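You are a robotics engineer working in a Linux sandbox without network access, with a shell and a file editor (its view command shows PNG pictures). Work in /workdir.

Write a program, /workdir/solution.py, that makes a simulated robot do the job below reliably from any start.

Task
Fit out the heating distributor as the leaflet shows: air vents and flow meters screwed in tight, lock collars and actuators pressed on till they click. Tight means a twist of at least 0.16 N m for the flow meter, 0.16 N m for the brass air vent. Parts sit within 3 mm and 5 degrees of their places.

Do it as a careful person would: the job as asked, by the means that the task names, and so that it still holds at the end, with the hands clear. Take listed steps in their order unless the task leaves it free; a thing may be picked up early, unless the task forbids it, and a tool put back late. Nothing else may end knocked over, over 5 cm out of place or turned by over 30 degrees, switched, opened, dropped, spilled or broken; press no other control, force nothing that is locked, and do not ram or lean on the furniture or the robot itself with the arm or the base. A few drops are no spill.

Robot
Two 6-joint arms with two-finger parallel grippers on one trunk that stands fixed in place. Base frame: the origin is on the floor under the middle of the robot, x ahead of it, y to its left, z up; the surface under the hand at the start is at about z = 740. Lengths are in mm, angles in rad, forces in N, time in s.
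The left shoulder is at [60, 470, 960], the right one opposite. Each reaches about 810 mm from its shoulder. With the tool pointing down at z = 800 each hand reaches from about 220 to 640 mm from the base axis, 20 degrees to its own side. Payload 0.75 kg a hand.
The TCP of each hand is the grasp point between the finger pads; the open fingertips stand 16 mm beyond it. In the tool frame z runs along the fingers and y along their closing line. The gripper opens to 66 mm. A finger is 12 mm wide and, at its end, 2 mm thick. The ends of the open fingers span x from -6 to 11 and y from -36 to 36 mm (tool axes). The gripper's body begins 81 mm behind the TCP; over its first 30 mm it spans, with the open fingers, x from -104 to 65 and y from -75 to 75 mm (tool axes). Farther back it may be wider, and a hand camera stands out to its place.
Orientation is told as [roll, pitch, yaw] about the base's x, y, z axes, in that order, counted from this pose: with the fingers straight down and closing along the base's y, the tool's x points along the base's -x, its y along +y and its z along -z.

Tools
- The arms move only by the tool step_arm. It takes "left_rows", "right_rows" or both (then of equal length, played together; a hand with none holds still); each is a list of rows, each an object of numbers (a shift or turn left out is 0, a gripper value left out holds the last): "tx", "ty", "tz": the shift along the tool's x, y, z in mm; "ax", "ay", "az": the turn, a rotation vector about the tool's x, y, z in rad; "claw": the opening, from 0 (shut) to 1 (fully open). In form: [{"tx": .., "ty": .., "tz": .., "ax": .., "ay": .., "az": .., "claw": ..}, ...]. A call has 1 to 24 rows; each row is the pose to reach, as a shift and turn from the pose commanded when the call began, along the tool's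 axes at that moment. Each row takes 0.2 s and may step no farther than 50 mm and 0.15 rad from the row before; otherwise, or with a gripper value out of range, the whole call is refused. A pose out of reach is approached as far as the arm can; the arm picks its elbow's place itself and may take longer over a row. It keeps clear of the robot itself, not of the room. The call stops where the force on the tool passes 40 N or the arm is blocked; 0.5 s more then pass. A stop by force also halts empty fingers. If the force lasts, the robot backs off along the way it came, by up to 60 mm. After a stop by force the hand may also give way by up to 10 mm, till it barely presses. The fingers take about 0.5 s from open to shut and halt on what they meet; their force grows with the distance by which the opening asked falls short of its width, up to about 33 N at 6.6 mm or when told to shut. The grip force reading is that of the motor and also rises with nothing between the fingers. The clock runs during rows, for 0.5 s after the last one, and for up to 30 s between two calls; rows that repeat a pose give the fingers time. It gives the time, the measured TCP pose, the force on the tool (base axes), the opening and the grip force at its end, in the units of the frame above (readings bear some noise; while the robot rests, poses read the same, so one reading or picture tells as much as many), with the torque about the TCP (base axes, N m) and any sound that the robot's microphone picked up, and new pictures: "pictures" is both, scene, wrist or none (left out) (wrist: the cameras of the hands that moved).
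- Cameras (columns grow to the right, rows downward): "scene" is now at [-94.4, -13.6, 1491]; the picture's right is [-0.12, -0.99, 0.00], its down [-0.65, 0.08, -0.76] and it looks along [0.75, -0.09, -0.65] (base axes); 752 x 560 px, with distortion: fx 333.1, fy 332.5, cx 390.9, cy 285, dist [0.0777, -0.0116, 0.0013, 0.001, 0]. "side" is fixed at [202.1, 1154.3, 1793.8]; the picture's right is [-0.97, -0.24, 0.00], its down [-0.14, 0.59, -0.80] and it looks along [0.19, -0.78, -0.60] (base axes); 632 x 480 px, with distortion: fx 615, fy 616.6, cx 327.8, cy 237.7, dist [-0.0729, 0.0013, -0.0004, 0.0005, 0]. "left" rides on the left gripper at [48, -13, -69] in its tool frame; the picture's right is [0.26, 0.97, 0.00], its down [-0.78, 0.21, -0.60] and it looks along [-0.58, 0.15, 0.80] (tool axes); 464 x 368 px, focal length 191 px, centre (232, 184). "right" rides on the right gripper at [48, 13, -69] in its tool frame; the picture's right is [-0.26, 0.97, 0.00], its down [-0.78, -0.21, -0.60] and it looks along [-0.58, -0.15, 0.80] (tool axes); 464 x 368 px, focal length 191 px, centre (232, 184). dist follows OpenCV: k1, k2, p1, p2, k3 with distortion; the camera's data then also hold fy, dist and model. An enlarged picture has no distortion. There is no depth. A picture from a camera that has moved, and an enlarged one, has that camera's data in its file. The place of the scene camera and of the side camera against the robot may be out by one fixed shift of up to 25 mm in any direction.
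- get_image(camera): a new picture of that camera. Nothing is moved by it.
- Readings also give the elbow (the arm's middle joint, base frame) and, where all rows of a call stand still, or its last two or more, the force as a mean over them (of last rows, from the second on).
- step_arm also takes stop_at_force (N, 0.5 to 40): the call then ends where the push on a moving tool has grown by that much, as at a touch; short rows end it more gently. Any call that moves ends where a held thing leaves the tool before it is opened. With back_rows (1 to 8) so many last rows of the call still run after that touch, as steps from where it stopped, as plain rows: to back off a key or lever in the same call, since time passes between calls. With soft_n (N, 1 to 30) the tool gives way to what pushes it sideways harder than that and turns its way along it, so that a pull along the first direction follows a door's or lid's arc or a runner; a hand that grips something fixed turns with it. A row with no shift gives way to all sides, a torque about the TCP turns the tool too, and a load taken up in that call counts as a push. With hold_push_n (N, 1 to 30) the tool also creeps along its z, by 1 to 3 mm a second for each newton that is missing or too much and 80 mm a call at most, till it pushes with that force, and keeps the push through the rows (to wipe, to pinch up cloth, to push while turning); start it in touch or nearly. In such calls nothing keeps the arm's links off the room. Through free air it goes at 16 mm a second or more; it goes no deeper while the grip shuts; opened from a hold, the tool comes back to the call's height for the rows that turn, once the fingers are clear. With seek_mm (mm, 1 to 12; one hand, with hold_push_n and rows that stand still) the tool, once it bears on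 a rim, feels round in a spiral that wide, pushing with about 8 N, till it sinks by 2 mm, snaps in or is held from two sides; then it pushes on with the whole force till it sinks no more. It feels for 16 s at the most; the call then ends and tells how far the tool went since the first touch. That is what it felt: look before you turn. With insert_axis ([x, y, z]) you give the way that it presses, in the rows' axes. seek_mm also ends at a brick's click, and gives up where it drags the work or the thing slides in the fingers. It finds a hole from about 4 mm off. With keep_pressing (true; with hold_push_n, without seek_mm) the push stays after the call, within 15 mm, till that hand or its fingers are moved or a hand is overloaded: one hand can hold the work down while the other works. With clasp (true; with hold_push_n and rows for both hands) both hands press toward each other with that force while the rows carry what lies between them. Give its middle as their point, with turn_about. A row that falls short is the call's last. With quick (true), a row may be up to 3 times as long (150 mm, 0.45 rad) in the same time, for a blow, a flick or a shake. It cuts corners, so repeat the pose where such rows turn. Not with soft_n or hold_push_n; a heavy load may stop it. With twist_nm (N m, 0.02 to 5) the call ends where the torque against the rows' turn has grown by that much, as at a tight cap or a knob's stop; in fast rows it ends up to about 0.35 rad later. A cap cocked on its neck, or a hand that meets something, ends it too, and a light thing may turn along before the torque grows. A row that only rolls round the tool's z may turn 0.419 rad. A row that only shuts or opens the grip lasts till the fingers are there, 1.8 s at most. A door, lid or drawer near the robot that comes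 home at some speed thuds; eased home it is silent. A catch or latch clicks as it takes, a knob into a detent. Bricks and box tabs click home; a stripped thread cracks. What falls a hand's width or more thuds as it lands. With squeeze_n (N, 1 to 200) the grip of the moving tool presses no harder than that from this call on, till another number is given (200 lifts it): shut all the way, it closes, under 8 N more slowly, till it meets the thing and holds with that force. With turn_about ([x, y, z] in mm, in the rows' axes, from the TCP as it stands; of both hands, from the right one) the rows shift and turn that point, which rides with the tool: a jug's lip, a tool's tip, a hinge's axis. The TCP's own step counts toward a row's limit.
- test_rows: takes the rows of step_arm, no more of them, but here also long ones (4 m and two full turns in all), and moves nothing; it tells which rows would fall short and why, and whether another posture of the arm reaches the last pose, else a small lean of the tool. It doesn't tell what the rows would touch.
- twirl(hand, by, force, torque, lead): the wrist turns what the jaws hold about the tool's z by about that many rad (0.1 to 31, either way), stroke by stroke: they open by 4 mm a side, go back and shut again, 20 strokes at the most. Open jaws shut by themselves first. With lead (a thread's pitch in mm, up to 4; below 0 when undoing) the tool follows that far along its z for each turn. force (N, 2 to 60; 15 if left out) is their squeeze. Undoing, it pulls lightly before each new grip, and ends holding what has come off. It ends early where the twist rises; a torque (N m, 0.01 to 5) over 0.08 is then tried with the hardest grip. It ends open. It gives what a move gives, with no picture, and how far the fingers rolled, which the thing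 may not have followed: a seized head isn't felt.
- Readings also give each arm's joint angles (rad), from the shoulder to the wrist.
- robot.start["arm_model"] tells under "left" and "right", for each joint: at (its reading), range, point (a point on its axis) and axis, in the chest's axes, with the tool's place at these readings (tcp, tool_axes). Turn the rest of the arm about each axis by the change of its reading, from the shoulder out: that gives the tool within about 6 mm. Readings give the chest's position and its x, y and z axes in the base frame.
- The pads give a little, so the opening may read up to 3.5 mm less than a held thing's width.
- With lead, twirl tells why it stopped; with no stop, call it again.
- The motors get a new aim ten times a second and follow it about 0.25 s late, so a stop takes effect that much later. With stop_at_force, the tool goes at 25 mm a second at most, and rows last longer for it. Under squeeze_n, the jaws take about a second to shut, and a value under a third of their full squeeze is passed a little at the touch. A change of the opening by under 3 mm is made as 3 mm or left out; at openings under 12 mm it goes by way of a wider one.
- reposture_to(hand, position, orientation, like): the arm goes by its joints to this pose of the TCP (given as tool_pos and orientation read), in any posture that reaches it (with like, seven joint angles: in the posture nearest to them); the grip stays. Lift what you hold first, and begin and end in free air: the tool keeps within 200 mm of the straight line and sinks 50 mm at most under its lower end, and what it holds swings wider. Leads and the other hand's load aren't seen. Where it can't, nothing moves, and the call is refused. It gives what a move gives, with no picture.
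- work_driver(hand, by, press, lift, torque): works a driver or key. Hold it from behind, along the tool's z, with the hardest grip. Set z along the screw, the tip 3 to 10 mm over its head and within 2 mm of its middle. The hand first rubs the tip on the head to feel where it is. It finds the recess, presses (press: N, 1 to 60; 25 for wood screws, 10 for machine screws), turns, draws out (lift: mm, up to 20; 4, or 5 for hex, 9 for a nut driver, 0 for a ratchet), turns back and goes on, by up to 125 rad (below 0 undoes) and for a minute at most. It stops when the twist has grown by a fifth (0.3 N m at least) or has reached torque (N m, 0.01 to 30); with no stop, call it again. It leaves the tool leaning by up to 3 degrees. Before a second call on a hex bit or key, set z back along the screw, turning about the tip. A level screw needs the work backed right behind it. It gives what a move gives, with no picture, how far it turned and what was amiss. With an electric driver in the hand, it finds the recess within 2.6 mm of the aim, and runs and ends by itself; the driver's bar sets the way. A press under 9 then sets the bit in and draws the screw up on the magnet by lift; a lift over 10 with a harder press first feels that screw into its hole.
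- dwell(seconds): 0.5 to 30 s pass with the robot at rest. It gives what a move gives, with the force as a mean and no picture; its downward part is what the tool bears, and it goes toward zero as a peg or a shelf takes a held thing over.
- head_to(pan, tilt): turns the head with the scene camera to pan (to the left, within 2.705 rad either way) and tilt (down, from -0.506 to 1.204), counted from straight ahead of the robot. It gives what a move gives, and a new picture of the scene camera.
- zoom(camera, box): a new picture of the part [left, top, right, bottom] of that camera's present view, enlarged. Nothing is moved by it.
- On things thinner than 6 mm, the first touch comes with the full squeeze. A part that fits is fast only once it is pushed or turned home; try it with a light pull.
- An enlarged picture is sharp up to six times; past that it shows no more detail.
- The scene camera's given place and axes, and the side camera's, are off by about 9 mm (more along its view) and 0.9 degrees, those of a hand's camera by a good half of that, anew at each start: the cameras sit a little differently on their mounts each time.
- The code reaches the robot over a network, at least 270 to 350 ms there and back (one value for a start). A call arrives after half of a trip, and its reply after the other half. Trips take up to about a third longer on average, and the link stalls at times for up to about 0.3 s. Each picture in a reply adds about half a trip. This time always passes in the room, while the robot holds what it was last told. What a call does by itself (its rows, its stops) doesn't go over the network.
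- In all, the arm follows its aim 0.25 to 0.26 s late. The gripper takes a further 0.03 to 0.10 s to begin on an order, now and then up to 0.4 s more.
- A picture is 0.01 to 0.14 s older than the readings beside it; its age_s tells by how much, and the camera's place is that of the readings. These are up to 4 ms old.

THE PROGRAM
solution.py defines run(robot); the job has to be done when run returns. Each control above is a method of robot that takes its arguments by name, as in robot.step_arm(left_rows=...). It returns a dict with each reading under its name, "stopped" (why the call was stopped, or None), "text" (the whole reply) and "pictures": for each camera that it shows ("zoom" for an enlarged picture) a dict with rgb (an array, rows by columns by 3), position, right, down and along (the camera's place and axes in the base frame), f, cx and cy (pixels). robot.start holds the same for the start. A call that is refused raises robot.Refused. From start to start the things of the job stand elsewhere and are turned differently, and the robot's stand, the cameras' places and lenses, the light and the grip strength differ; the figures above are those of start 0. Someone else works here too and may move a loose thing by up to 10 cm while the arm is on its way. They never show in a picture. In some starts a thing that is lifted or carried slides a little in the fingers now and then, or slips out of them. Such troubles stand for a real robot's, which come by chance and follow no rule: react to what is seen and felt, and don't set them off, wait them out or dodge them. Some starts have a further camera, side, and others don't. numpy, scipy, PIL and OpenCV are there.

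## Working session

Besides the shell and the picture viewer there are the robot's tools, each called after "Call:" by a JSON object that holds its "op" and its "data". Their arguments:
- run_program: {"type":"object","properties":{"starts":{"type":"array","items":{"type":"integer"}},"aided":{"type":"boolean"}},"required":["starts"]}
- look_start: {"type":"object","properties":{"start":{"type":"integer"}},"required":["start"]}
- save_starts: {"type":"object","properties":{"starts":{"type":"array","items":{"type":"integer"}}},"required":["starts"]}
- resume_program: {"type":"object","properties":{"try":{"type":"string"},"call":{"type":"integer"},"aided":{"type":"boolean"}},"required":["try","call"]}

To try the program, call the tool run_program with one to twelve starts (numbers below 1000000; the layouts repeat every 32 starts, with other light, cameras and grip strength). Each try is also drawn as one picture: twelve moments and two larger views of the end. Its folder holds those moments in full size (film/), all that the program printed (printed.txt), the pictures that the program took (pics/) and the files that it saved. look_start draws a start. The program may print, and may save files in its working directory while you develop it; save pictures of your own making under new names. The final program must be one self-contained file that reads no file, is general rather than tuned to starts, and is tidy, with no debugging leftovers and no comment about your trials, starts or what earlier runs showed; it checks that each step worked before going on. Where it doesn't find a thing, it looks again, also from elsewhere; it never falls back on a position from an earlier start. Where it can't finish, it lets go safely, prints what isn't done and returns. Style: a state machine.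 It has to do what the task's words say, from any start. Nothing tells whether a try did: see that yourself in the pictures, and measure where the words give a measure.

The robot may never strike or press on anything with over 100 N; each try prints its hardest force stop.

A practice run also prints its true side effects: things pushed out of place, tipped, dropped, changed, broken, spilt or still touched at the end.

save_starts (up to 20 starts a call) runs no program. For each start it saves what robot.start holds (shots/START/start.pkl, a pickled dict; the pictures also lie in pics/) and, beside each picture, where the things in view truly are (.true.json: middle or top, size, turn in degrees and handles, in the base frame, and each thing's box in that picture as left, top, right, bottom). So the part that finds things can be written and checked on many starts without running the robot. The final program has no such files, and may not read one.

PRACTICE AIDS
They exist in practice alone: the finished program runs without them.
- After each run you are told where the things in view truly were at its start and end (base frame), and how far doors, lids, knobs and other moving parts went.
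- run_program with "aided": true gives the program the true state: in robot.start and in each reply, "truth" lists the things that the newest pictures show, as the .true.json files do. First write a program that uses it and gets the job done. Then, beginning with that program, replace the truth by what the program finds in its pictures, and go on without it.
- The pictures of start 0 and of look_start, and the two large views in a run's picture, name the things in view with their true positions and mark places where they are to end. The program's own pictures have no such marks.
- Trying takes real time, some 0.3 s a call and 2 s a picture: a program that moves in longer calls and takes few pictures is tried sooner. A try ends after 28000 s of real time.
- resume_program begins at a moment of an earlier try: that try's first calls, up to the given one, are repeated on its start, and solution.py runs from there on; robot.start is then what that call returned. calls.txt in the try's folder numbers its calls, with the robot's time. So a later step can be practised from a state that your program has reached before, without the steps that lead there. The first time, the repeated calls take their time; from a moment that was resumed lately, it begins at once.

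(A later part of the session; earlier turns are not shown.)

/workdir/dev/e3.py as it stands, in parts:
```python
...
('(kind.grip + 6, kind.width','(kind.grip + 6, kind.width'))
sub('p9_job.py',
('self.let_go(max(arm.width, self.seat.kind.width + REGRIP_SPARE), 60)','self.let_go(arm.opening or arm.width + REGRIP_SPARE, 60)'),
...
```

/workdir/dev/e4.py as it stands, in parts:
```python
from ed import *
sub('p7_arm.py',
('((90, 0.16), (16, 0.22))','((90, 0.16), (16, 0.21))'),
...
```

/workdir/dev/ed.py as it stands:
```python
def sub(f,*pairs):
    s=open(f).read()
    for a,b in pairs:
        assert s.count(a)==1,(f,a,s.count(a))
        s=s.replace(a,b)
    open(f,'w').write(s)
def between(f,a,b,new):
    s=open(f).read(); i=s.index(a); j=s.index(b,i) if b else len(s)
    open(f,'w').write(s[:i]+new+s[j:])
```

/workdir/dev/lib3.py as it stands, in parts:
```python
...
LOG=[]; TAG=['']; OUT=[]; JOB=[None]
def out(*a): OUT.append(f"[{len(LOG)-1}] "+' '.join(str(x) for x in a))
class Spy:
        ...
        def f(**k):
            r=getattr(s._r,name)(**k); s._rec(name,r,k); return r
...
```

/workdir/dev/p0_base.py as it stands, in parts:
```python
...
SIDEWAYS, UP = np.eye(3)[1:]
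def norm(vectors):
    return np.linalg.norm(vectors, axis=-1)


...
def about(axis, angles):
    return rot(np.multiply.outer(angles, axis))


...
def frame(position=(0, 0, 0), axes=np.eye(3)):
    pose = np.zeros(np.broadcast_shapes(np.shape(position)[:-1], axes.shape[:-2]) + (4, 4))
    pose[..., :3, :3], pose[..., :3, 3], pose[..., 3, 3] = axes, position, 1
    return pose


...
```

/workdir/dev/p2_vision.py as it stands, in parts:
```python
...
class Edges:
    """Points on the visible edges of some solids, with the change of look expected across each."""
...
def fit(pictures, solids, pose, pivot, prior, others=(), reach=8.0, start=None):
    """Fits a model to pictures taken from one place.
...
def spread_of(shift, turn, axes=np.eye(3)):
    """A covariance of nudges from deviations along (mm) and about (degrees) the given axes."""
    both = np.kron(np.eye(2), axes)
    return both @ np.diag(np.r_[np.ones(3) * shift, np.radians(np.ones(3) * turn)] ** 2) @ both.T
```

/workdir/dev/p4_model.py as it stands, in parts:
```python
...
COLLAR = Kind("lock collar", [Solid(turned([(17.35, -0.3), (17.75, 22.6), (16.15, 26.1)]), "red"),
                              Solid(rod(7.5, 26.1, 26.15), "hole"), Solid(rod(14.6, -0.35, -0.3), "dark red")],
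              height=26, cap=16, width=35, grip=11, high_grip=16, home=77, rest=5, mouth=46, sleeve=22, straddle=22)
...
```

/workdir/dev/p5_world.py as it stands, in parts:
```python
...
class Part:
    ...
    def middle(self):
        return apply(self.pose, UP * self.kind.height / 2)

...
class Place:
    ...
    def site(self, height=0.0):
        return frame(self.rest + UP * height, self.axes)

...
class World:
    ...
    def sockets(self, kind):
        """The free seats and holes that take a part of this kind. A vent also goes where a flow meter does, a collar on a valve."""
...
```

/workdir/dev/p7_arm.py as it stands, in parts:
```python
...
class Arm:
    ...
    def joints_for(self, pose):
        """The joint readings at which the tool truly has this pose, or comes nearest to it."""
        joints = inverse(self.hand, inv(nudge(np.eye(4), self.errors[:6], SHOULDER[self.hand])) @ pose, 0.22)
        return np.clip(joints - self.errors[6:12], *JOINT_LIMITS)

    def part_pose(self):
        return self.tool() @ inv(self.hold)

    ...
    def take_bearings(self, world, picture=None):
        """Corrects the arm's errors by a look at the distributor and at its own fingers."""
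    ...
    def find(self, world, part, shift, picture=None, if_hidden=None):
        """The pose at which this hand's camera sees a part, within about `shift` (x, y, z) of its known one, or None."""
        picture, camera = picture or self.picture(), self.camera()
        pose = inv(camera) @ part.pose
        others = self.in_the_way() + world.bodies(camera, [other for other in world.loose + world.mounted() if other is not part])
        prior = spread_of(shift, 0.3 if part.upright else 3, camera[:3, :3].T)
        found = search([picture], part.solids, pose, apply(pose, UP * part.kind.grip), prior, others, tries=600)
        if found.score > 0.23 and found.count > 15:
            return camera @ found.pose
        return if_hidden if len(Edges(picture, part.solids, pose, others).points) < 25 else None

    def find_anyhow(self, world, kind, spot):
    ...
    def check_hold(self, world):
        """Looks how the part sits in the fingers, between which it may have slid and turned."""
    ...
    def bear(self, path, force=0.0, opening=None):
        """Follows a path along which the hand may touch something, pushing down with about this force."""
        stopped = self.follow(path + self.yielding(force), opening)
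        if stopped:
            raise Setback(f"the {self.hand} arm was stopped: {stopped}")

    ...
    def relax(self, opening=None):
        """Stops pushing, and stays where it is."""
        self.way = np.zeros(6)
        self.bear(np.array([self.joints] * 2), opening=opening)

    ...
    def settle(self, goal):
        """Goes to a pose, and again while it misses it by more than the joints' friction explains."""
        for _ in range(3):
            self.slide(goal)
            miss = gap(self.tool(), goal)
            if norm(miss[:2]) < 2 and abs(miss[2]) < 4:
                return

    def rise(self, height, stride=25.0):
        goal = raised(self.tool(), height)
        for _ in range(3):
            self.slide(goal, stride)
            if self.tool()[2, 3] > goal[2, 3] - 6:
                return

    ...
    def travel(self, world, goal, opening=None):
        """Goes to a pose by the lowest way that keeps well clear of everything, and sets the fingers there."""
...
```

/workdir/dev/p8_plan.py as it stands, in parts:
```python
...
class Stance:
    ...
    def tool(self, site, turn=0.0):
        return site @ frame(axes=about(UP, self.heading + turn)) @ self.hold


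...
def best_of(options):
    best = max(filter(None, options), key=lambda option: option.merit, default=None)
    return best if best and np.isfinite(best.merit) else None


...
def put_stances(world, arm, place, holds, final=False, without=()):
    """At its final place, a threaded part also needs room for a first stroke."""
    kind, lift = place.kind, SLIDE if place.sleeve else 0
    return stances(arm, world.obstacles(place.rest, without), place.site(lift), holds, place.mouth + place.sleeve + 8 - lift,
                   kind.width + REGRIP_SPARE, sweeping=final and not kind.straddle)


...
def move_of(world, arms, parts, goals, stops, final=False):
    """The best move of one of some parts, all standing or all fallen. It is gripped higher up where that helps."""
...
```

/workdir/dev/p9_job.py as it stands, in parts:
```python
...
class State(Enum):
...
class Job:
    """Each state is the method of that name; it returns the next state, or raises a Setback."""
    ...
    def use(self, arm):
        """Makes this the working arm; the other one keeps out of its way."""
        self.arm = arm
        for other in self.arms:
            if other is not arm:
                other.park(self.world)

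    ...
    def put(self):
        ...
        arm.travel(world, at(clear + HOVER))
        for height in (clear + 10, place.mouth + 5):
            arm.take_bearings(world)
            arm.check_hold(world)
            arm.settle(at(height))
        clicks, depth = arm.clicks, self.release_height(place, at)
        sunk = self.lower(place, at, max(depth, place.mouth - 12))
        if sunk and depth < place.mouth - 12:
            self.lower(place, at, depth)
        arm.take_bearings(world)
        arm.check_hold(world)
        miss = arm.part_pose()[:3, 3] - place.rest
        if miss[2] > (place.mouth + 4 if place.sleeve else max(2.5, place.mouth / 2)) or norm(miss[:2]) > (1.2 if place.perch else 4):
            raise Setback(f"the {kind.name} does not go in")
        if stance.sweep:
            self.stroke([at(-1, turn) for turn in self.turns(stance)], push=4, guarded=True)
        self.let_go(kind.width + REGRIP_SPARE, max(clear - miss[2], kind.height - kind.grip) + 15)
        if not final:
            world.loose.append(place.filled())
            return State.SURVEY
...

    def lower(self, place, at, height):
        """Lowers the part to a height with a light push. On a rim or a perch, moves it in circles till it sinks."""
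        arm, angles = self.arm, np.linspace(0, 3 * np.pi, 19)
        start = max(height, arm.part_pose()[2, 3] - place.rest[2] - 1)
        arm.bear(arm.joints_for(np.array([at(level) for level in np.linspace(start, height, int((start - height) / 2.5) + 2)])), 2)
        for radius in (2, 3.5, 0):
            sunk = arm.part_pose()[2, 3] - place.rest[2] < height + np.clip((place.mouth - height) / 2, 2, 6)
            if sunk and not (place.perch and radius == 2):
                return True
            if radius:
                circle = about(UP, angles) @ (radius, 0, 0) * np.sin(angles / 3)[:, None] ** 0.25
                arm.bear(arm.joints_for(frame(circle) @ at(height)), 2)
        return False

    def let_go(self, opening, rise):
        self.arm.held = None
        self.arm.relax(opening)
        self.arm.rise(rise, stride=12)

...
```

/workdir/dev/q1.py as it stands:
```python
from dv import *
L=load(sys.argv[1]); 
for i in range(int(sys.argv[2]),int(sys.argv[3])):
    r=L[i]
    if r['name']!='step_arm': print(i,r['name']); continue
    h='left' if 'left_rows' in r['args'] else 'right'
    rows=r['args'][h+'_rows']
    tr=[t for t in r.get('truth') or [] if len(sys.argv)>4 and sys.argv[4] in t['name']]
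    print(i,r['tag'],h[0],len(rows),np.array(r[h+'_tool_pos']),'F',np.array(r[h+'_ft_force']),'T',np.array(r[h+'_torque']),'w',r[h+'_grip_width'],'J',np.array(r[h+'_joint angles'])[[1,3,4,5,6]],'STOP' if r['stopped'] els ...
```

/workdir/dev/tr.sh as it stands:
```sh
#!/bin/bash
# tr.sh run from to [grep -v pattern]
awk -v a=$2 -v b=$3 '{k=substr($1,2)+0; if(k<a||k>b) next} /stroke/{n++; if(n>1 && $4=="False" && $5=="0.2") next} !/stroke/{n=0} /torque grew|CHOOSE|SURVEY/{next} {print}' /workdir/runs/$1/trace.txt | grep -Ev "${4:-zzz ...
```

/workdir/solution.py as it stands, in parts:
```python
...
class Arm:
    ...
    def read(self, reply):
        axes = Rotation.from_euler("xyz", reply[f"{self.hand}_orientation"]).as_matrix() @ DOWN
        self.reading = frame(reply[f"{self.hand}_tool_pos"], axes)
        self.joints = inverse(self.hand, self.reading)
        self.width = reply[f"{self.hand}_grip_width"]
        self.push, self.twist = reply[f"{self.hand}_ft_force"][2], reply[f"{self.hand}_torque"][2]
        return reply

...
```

```bash
cd /workdir/dev; python3 - <<'E'
from ed import *
sub('p7_arm.py',("""        if found.score > 0.23 and found.count > 15:
            return camera @ found.pose
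        return if_hidden if len(Edges(picture, part.solids, pose, others).points) < 25 else None
""","""        if found.score < 0.23 or found.count < 16:
            return if_hidden if len(Edges(picture, part.solids, pose, others).points) < 25 else None
        upended = found.pose @ frame(UP * part.kind.height, about(SIDEWAYS, np.pi))
        rival = fit([picture], part.solids, upended, upended[:3, 3], spread_of(1.5, 1), others, reach=4)
        return None if part in world.loose and rival.score > 1.2 * found.score else camera @ found.pose
"""),
('''"""The pose at which this hand's camera sees a part, within about `shift` (x, y, z) of its known one, or None."""''',
 '''"""The pose at which this hand's camera sees a part, the same way round and within about `shift` of its known one, or None."""'''))
E
./tr.sh 027_start34 1283 1340 'bearings|RECOVER'; ./tr.sh 027_start139 1245 1275 'bearings|RECOVER'
```

```text
[1285] hold 0.52 w 33.3 tip [1.5 0.1 9.8] tilt [-0.2 0. ] TRUE d[ 0.4 -0.2 0.4] tilt 0
[1287] settled [0.1 0.5 1.8]
[1289] hold 0.53 w 33.3 tip [1.5 0.1 9.8] tilt [-0.4 0.3] TRUE d[-0.1 -1. 0.6] tilt 0
[1290] settled [ 0.6 -0.9 0.3]
[1292] circle [ 1.6 -2.1 0.1] F[-9.4 10.3 3.5] Tz 0.01
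[1292] lower True [ 1.6 -2.1 0.1] to 0.0 F[-9.4 10.3 3.5] Tz 0.01
[1294] hold 0.54 w 33.3 tip [1.8 0.1 9.7] tilt [ 1.6 -1.6] TRUE d[ 0.9 -0.4 -0.2] tilt 2
[1294] SETBACK the lock collar does not go in
[1297] PUT t=2535 cpu=190
[1301] hold 0.56 w 33.3 tip [1.9 0.1 9.8] tilt [-0. -0.1] TRUE d[ 0.6 -0.6 0.7] tilt 0
[1302] settled [0.7 1.2 4. ]
[1304] hold 0.55 w 33.3 tip [1.9 0.2 9.8] tilt [-0.3 0.4] TRUE d[ 0.2 -0. -0.2] tilt 0
[1305] settled [ 0.1 1.5 -1.7]
[1307] circle [-1.6 -0.3 -0.6] F[-11.1 10.1 3.7] Tz 0.06
[1307] lower True [-1.6 -0.3 -0.6] to 0.0 F[-11.1 10.1 3.7] Tz 0.06
[1309] hold 0.57 w 33.3 tip [2.1 0.2 9.7] tilt [ 0.8 -2. ] TRUE d[ 0.6 -1. -0.2] tilt 2
[1309] SETBACK the lock collar does not go in
[1311] PUT t=2556 cpu=192
[1315] hold 0.53 w 33.3 tip [2.2 0.1 9.8] tilt [ 0.3 -0.4] TRUE d[0.4 0.3 1.3] tilt 0
[1316] settled [-0.1 -0.1 0.3]
[1318] hold 0.54 w 33.3 tip [2.2 0.1 9.8] tilt [-0.2 0.1] TRUE d[ 0.1 -0. 0. ] tilt 0
[1319] settled [ 1.2 -0.5 0.9]
[1321] circle [-1.9 0.9 -0.3] F[-9.9 15.9 1.3] Tz -0.09
[1321] lower True [-1.9 0.9 -0.3] to 0.0 F[-9.9 15.9 1.3] Tz -0.09
[1323] hold 0.53 w 33.3 tip [2.2 0.2 9.8] tilt [0.3 0.1] TRUE d[0.8 0.2 0.8] tilt 0
[1323] SETBACK the lock collar does not go in
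[1325] PUT t=2578 cpu=195
[1329] hold 0.60 w 33.0 tip [2.3 0.1 9.8] tilt [-0.2 0. ] TRUE d[ 1. -0.3 0.7] tilt 0
[1330] settled [-0.9 0.2 0.2]
[1332] hold 0.60 w 33.0 tip [2.3 0.1 9.8] tilt [-0.2 0. ] TRUE d[ 0.8 -0.3 -0.4] tilt 0
[1333] settled [-0.9 1.7 -1.2]
[1335] circle [0.4 0.8 0.2] F[-11.8 10.3 3.1] Tz 0.1
[1335] lower True [0.4 0.8 0.2] to 0.0 F[-11.8 10.3 3.1] Tz 0.1
[1337] hold 0.59 w 33.0 tip [2.4 0.1 9.8] tilt [ 0. -0.5] TRUE d[ 0.8 -0.8 0.5] tilt 0
[1246] hold 0.50 w 33.4 tip [ 2.5 0.2 11.6] tilt [-0.3 0.1] TRUE d[-0.3 -0.4 0.5] tilt 0
[1248] settled [-0.1 0.6 0.1]
[1250] hold 0.50 w 33.4 tip [ 2.6 0.2 11.6] tilt [ 0.5 -0.1] TRUE d[ 0.4 -0.7 0.4] tilt 1
[1252] settled [ 0.7 -0.7 -1. ]
[1254] circle [-0.2 -1.2 1. ] F[-10.1 12.6 2.6] Tz 0.0
[1254] lower True [-0.2 -1.2 1. ] to 0.0 F[-10.1 12.6 2.6] Tz 0.0
[1256] hold 0.52 w 33.4 tip [ 2.5 0.2 11.6] tilt [-0.2 -0.1] TRUE d[ 0.4 -0.8 0.6] tilt 0
[1256] SETBACK the lock collar does not go in
[1258] PUT t=2326 cpu=145
[1262] hold 0.52 w 33.4 tip [ 2.5 0.2 11.6] tilt [ 0.2 -0.4] TRUE d[ 0.2 -0.8 0.7] tilt 1
[1263] settled [-0.3 0.8 -2.1]
[1265] hold 0.52 w 33.4 tip [ 2.6 0.3 11.6] tilt [-0.1 -0.4] TRUE d[ 0.5 -0.7 1.2] tilt 0
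[1267] settled [-0.9 -0.3 -3.2]
[1269] circle [ 0.1 0.7 -1.4] F[-11. 10. 0.9] Tz 0.04
[1269] lower True [ 0.1 0.7 -1.4] to 0.0 F[-11. 10. 0.9] Tz 0.04
[1271] hold 0.52 w 33.4 tip [ 2.6 0.3 11.6] tilt [0.2 0. ] TRUE d[-0. -0.5 0.8] tilt 1
```

```bash
cd /workdir/dev; cat dev.sh; cat > exp4.py <<'E'

# perch experiment
Job.unsought=lambda s: []
def choose(self):
    w=self.world; part=[p for p in w.loose if p.kind is COLLAR]
    places=[p for p in w.sockets(COLLAR) if p.perch]
    self.seat=w.seats[5]
    self.move=move_of(w,self.arms,part,places[1:2],[])
    self.use(self.move.stance.arm)
    return State.PICK
Job.choose=choose
def put(self):
    arm,world,place=self.arm,self.world,self.move.place
    stance=best_of(put_stances(world,arm,place,arm.hold[None]))
    at=lambda h: replace(stance,hold=arm.hold).tool(place.site(h))
    arm.travel(world,at(28)); rng=np.random.default_rng(1)
    arm.take_bearings(world); arm.check_hold(world)
    def miss():
        arm.take_bearings(world); arm.check_hold(world); m=arm.part_pose()[:3,3]-place.rest
        t=[t for t in LOG[-1]['truth'] if 'collar' in t['name'] and t['centre'][2]>800][0]
        return '%.1f(%d,%d,%d)'%(norm(m[:2]),*t['centre'])
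    angles=np.linspace(0,3*np.pi,19); res={}
    for k in range(5):
        for push,radius in ((8,0),(8,2),(8,3.5),(14,3.5)):
            a=rng.uniform(0,6.28); off=frame((1.5*np.cos(a),1.5*np.sin(a),0))
            arm.settle(off@at(13))
            arm.bear(arm.joints_for(np.array([off@at(l) for l in np.linspace(12,0,6)])),2)
            if radius:
                circle=about(UP,angles)@(radius,0,0)*np.sin(angles/3)[:,None]**0.25
                arm.bear(arm.joints_for(frame(circle)@at(0)),push)
            else: arm.bear(arm.joints_for(np.array([at(0)]*3)),push)
            res.setdefault((push,radius),[]).append(miss())
            arm.relax(); arm.rise(15)
    for k,v in res.items(): out('RES',k,' '.join(v))
    return State.END
Job.put=put
E
./dev.sh exp4.py
```

```text
#!/bin/bash
cd /workdir/dev; cat p[0-9]_*.py lib3.py "$@" > ../solution.py
```

Call:
{"op": "run_program", "data": {"starts": [34,43], "aided": true}}

```text
start 34: the program ran to its end; ended at 393 s after 206 calls; force stops 0; side effects: hm collar3 is still touched; picture: runs/028_start34/film.png
truly, at the start (base frame, mm): brass air vent middle [493.0, -302.0, 787.0], turned 82.0 degrees; brass air vent middle [502.0, -232.0, 787.0], turned 82.0 degrees; flow meter middle [557.0, -336.0, 788.0], turned 82.0 degrees; flow meter middle [565.0, -276.0, 788.0], turned 82.0 degrees; flow meter middle [573.0, -217.0, 788.0], turned 82.0 degrees; red lock collar middle [723.0, 195.0, 753.0], turned 70.0 degrees; red lock collar middle [577.0, 321.0, 753.0], turned 113.0 degrees; red lock collar middle [646.0, 374.0, 753.0], turned 94.0 degrees; white valve actuator middle [558.0, 164.0, 767.0], turned 117.0 degrees; white valve actuator middle [549.0, 255.0, 767.0],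 turned 102.0 degrees; white valve actuator middle [477.0, 314.0, 767.0], turned 81.0 degrees; leaflet middle [310.0, 42.0, 873.0], turned 85.0 degrees; drilled wooden block middle [531.0, -272.0, 751.0], turned 82.0 degrees
truly, at the end (base frame, mm): brass air vent middle [493.0, -302.0, 787.0], turned 82.0 degrees; brass air vent middle [502.0, -232.0, 787.0], turned 82.0 degrees; flow meter middle [557.0, -336.0, 788.0], turned 82.0 degrees; flow meter middle [565.0, -276.0, 788.0], turned 82.0 degrees; flow meter middle [573.0, -217.0, 788.0], turned 82.0 degrees; red lock collar middle [723.0, 195.0, 753.0], turned 70.0 degrees; red lock collar middle [577.0, 321.0, 753.0], turned 113.0 degrees; red lock collar middle [500.0, 11.0, 850.0], turned 88.0 degrees; white valve actuator middle [558.0, 164.0, 767.0], turned 117.0 degrees; white valve actuator middle [549.0, 255.0, 767.0], turned 102.0 degrees; white valve actuator middle [477.0, 314.0, 767.0], turned 81.0 degrees; leaflet middle [310.0, 42.0, 873.0], turned 85.0 degrees; drilled wooden block middle [531.0, -272.0, 751.0], turned 82.0 degrees

start 43: the program ran to its end; ended at 366 s after 201 calls; force stops 0; side effects: hm collar1 is still touched; picture: runs/028_start43/film.png
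truly, at the start (base frame, mm): brass air vent middle [531.0, -291.0, 787.0], turned 95.0 degrees; brass air vent middle [525.0, -221.0, 787.0], turned 95.0 degrees; flow meter middle [600.0, -310.0, 788.0], turned 95.0 degrees; flow meter middle [595.0, -251.0, 788.0], turned 95.0 degrees; flow meter middle [591.0, -191.0, 788.0], turned 95.0 degrees; red lock collar middle [693.0, 252.0, 753.0], turned 93.0 degrees; red lock collar middle [678.0, 325.0, 753.0], turned 124.0 degrees; red lock collar middle [726.0, 388.0, 753.0], turned 58.0 degrees; white valve actuator middle [406.0, 214.0, 767.0], turned 68.0 degrees; white valve actuator middle [552.0, 255.0, 767.0], turned 92.0 degrees; white valve actuator middle [452.0, 330.0, 767.0], turned 114.0 degrees; leaflet middle [281.0, -92.0, 873.0], turned 89.0 degrees
truly, at the end (base frame, mm): brass air vent middle [531.0, -291.0, 787.0], turned 95.0 degrees; brass air vent middle [525.0, -221.0, 787.0], turned 95.0 degrees; flow meter middle [600.0, -310.0, 788.0], turned 95.0 degrees; flow meter middle [595.0, -251.0, 788.0], turned 95.0 degrees; flow meter middle [591.0, -191.0, 788.0], turned 95.0 degrees; red lock collar middle [499.0, 12.0, 851.0], turned 66.0 degrees; red lock collar middle [678.0, 325.0, 753.0], turned 124.0 degrees; red lock collar middle [726.0, 388.0, 753.0], turned 58.0 degrees; white valve actuator middle [406.0, 214.0, 767.0], turned 68.0 degrees; white valve actuator middle [552.0, 255.0, 767.0], turned 92.0 degrees; white valve actuator middle [452.0, 330.0, 767.0], turned 114.0 degrees; leaflet middle [281.0, -92.0, 873.0], turned 89.0 degrees; drilled wooden block middle [562.0, -253.0, 751.0], turned 95.0 degrees
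```

```bash
cd /workdir/runs; grep -h RES 028_start34/trace.txt 028_start43/trace.txt
```

```text
[206] RES (8, 0) 1.9(498,9,837) 1.4(500,10,837) 0.1(500,10,836) 2.2(500,12,837) 1.5(500,11,837)
[206] RES (8, 2) 0.4(500,10,836) 2.7(498,11,837) 1.5(501,10,837) 0.3(500,10,836) 2.4(498,9,837)
[206] RES (8, 3.5) 0.7(501,10,836) 1.9(498,10,837) 0.9(500,10,837) 0.6(501,9,836) 0.5(501,9,836)
[206] RES (14, 3.5) 0.2(500,10,836) 0.3(500,10,836) 2.4(500,7,837) 0.2(500,9,836) 0.4(500,10,836)
[201] RES (8, 0) 0.4(500,10,836) 0.4(500,10,836) 1.9(500,8,837) 0.5(500,10,836) 0.7(500,10,837)
[201] RES (8, 2) 0.2(500,10,836) 0.1(500,10,836) 0.2(501,10,836) 1.5(500,8,837) 0.5(500,10,836)
[201] RES (8, 3.5) 0.2(500,9,836) 0.3(500,9,836) 0.6(500,10,836) 0.2(500,10,836) 0.4(500,10,836)
[201] RES (14, 3.5) 0.4(500,10,836) 0.6(500,9,836) 0.1(500,10,836) 0.2(500,10,836) 0.5(500,10,836)
```

```bash
cd /workdir/dev; python3 - <<'E'
from ed import *
between('p9_job.py','    def lower(self','    def let_go','''    def lower(self, place, at, height):
        """Lowers the part to a height with a light push; where it hangs on a rim, moves it in circles till it sinks."""
        arm = self.arm
        start = max(height, arm.part_pose()[2, 3] - place.rest[2] - 1)
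        arm.bear(arm.joints_for(np.array([at(level) for level in np.linspace(start, height, int((start - height) / 2.5) + 2)])), 2)
        for radius in (2, 3.5, 0):
            if arm.part_pose()[2, 3] - place.rest[2] < height + np.clip((place.mouth - height) / 2, 2, 6):
                return True
            if radius:
                arm.circle(at(height), radius, 2)
        return False

''')
sub('p9_job.py',("""            self.lower(place, at, depth)
""","""            self.lower(place, at, depth)
        if place.perch:
            arm.circle(at(0), 3.5, 11)
"""))
sub('p7_arm.py',("    def rise(self",'''    def circle(self, pose, radius, force):
        """Goes round a pose and back to it while pushing down, so that a part finds its middle."""
        angles = np.linspace(0, 3 * np.pi, 19)
        self.bear(self.joints_for(frame(about(UP, angles) @ (radius, 0, 0) * np.sin(angles / 3)[:, None] ** 0.25) @ pose), force)

    def rise(self'''))
E
cat exp2.py; ./tr.sh 027_start43 1406 1452 'bearings'; python3 q1.py /workdir/runs/027_start139 895 915
```

```text
# ---- forced drops in a whole job
DROP=[None]; INJECT=[None]; DROPPED=set(); RNG=[None]
_pick=Job.pick
def pick(self):
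    if RNG[0] is None: RNG[0]=np.random.default_rng(int(abs(self.world.distributor[0,3])*1000)+SEED)
    if self.seat not in DROPPED and RNG[0].random()<SHARE:
        DROP[0]=int(RNG[0].integers(4,14) if RNG[0].random()<0.7 else RNG[0].integers(14,26))
    DROPPED.add(self.seat)
    return _pick(self)
Job.pick=pick
_letgo=Job.let_go
def let_go(self,*a): DROP[0]=None; return _letgo(self,*a)
Job.let_go=let_go
_send=Arm.send
def send(a,aims,opening=None,**o):
    if a.held and DROP[0] is not None:
        k=DROP[0]
        if k<len(aims):
            DROP[0]=None; j=max(0,k-5)
            if j: _send(a,aims[:j])
            INJECT[0]=(k-j,min(1,(a.width+12)/66))
            _send(a,list(aims[j:k+3])+[aims[min(k+2,len(aims)-1)]]); out('DROP',a.held.kind.name,a.part_pose()[:3,3]); a.claw(0)
            raise Setback('forced drop')
        DROP[0]-=len(aims)
    return _send(a,aims,opening,**o)
Arm.send=send
_ga=Spy.__getattr__
def ga(s,name):
    f=_ga(s,name)
    def g(**k):
        if name=='step_arm' and INJECT[0]:
            rows=k.get('left_rows') or k['right_rows']; rows[min(INJECT[0][0],len(rows)-1)]['claw']=INJECT[0][1]; INJECT[0]=None
        return f(**k)
    return g
Spy.__getattr__=ga
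def print(*a):
    if 'Not done' in str(a[0]) or 'All' in str(a[0]): _print(*a)
SEED=0; SHARE=0.6
[1406] hold 0.40 w 33.0 tip [6.3 0.2 7.2] tilt [ 0.5 -0.1] TRUE d[ 0.4 -1.3 -2.5] tilt 179
[1408] SETBACK the left hand has met something
[1408] RECOVER t=2566 cpu=226
[1410] PUT t=2569 cpu=226
[1414] hold 0.37 w 33.0 tip [5.9 0. 7.4] tilt [ 0.6 -0.1] TRUE d[ 0.2 0.1 -0.5] tilt 179
[1416] settled [-0. 0.6 0.8]
[1418] hold 0.35 w 33.0 tip [ 4.6 -0.4 7.4] tilt [-1.8 -0.8] TRUE d[-1.4 -0.9 -3.7] tilt 179
[1419] settled [0. 1.2 0.2]
[1420] lower True [ 0.3 0.9 24.1] to 29 F[0.8 1. 2.5] Tz 0.2
[1421] lower True [ 1. 0.3 17.6] to 16.25 F[-1.2 -0.2 6.2] Tz 0.22
[1423] hold 0.43 w 33.0 tip [ 3.9 -0.6 7.7] tilt [-0.5 0.4] TRUE d[-1.8 -0.4 0.1] tilt 179
[1426] fasten l t0.60 h-25±0 m8.7
[1426] PRESS t=2589 cpu=228
[1430] settled [0.5 0.4 2.1]
[1432] find 0.31 n70 [ 1.2 -0.3 14.2] TRUE d[ 0. 0. 20.5] tilt 180
[1432] height 16.7 TRUE d[ 0. 0. 23.] tilt 180
[1434] SETBACK the left hand has met something
[1434] RECOVER t=2599 cpu=229
[1442] loose act[421 200] act[467 316] act[567 241] block True
[1442] fasten l t0.70 h0±0 m8.3
[1442] PRESS t=2612 cpu=231
[1449] settled [-1.1 -2.6 6.6]
[1451] SETBACK the left hand has met something
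[1451] RECOVER t=2631 cpu=231
895 screw r 6 [592.8   9.1 843.6] F [-16.3  -9.8   1.9] T [ 0.02 -0.12 -0.06] w 38.4 J [ 1.13  0.65  0.74  0.76 -1.09]  
896 screw r 1 [592.7   9.3 842.8] F [-7.4 -5.2  2.8] T [0.03 0.08 0.  ] w 38.4 J [ 1.13  0.64  0.74  0.77 -1.09]  
897 screw r 2 [593.2   8.9 841.9] F [-16.  -10.    1.4] T [ 0.17 -0.2  -0.17] w 24.4 J [ 1.14  0.63  0.74  0.78 -1.09]  
898 screw r 8 [585.3  18.2 850.2] F [-11.8 -14.9   5. ] T [ 0.16 -0.16  0.04] w 24.4 J [ 0.97  0.98 -0.45  0.3   0.51]  
899 screw r 2 [585.3  20.8 851.5] F [ 6.2  7.3 -0.5] T [-0.17  0.13 -0.11] w 38.4 J [ 0.97  0.98 -0.46  0.29  0.51]  
900 screw r 6 [592.5   8.4 839. ] F [-17.6 -11.1   3.2] T [-0.01 -0.06 -0.07] w 38.4 J [ 1.14  0.64  0.73  0.78 -1.07]  
901 screw r 1 [593.2   8.6 836.7] F [-4.4 -2.6  2.9] T [-0.15  0.14  0.16] w 38.4 J [ 1.15  0.62  0.74  0.78 -1.09]  
902 screw r 2 [593.2   9.  836.8] F [-2.2 -0.9  5.2] T [-0.27  0.04  0.13] w 24.4 J [ 1.15  0.62  0.74  0.78 -1.09]  
903 screw r 8 [588.6  11.3 841.2] F [-2.6 -0.1 -4.5] T [ 0.23 -0.15 -0.13] w 24.4 J [ 0.99  0.95  0.61  0.38 -0.78] STOP 
904 screw r 2 [587.3  11.9 840.9] F [-3.  -0.8 -1.1] T [ 0.03 -0.2  -0.07] w 38.4 J [ 0.99  0.95  0.63  0.39 -0.81]  
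905 screw r 3 [593.2   9.  843.9] F [-16.5 -10.7   2.9] T [ 0.   -0.11 -0.07] w 38.4 J [ 1.14  0.62  0.74  0.79 -1.09]  
906 screw r 1 [591.9   8.2 837.2] F [18.7 12.3 -5.2] T [-0.03  0.13  0.11] w 38.4 J [ 1.15  0.64  0.75  0.78 -1.1 ]  
907 screw r 2 [592.4   7.6 838. ] F [17.8 12.1 -0.2] T [0.05 0.23 0.11] w 24.3 J [ 1.14  0.65  0.75  0.77 -1.1 ]  
908 screw r 8 [583.9  17.3 846.6] F [10.6  8.6 -1. ] T [ 0.13 -0.17  0.12] w 24.4 J [ 0.96  1.01 -0.44  0.27  0.49]  
909 screw r 2 [578.9  19.  841. ] F [ 9.6 13.4 -5.4] T [-0.21  0.12 -0.1 ] w 38.2 J [ 0.96  1.03 -0.42  0.25  0.47]  
910 screw r 6 [593.    9.3 848.3] F [-16.2 -10.1   2.1] T [-0.05 -0.14 -0.05] w 38.2 J [ 1.12  0.65  0.74  0.76 -1.08]  
911 screw r 1 [592.9   9.8 839.3] F [-18.3 -11.4   1.9] T [ 0.12 -0.13 -0.13] w 38.2 J [ 1.15  0.62  0.74  0.78 -1.08]  
912 screw r 2 [593.4   9.7 839.3] F [-11.3  -7.    2.8] T [-0.17 -0.04 -0.14] w 24.3 J [ 1.15  0.62  0.74  0.78 -1.08]  
913 screw r 8 [587.8  14.  846. ] F [ 1.2  2.3 -5.8] T [ 0.14 -0.23 -0.14] w 24.3 J [ 0.96  1.01  0.3   0.26 -0.39] STOP 
914 screw r 2 [586.1  13.5 844.6] F [-7.3 -4.5 -0.3] T [ 0.11 -0.22 -0.05] w 38.2 J [ 0.96  1.    0.3   0.28 -0.39]  
```

```bash
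cd /workdir/dev; ./dev.sh; python3 -c "import ast;ast.parse(open('/workdir/solution.py').read())"
```

```text
(no output)
```

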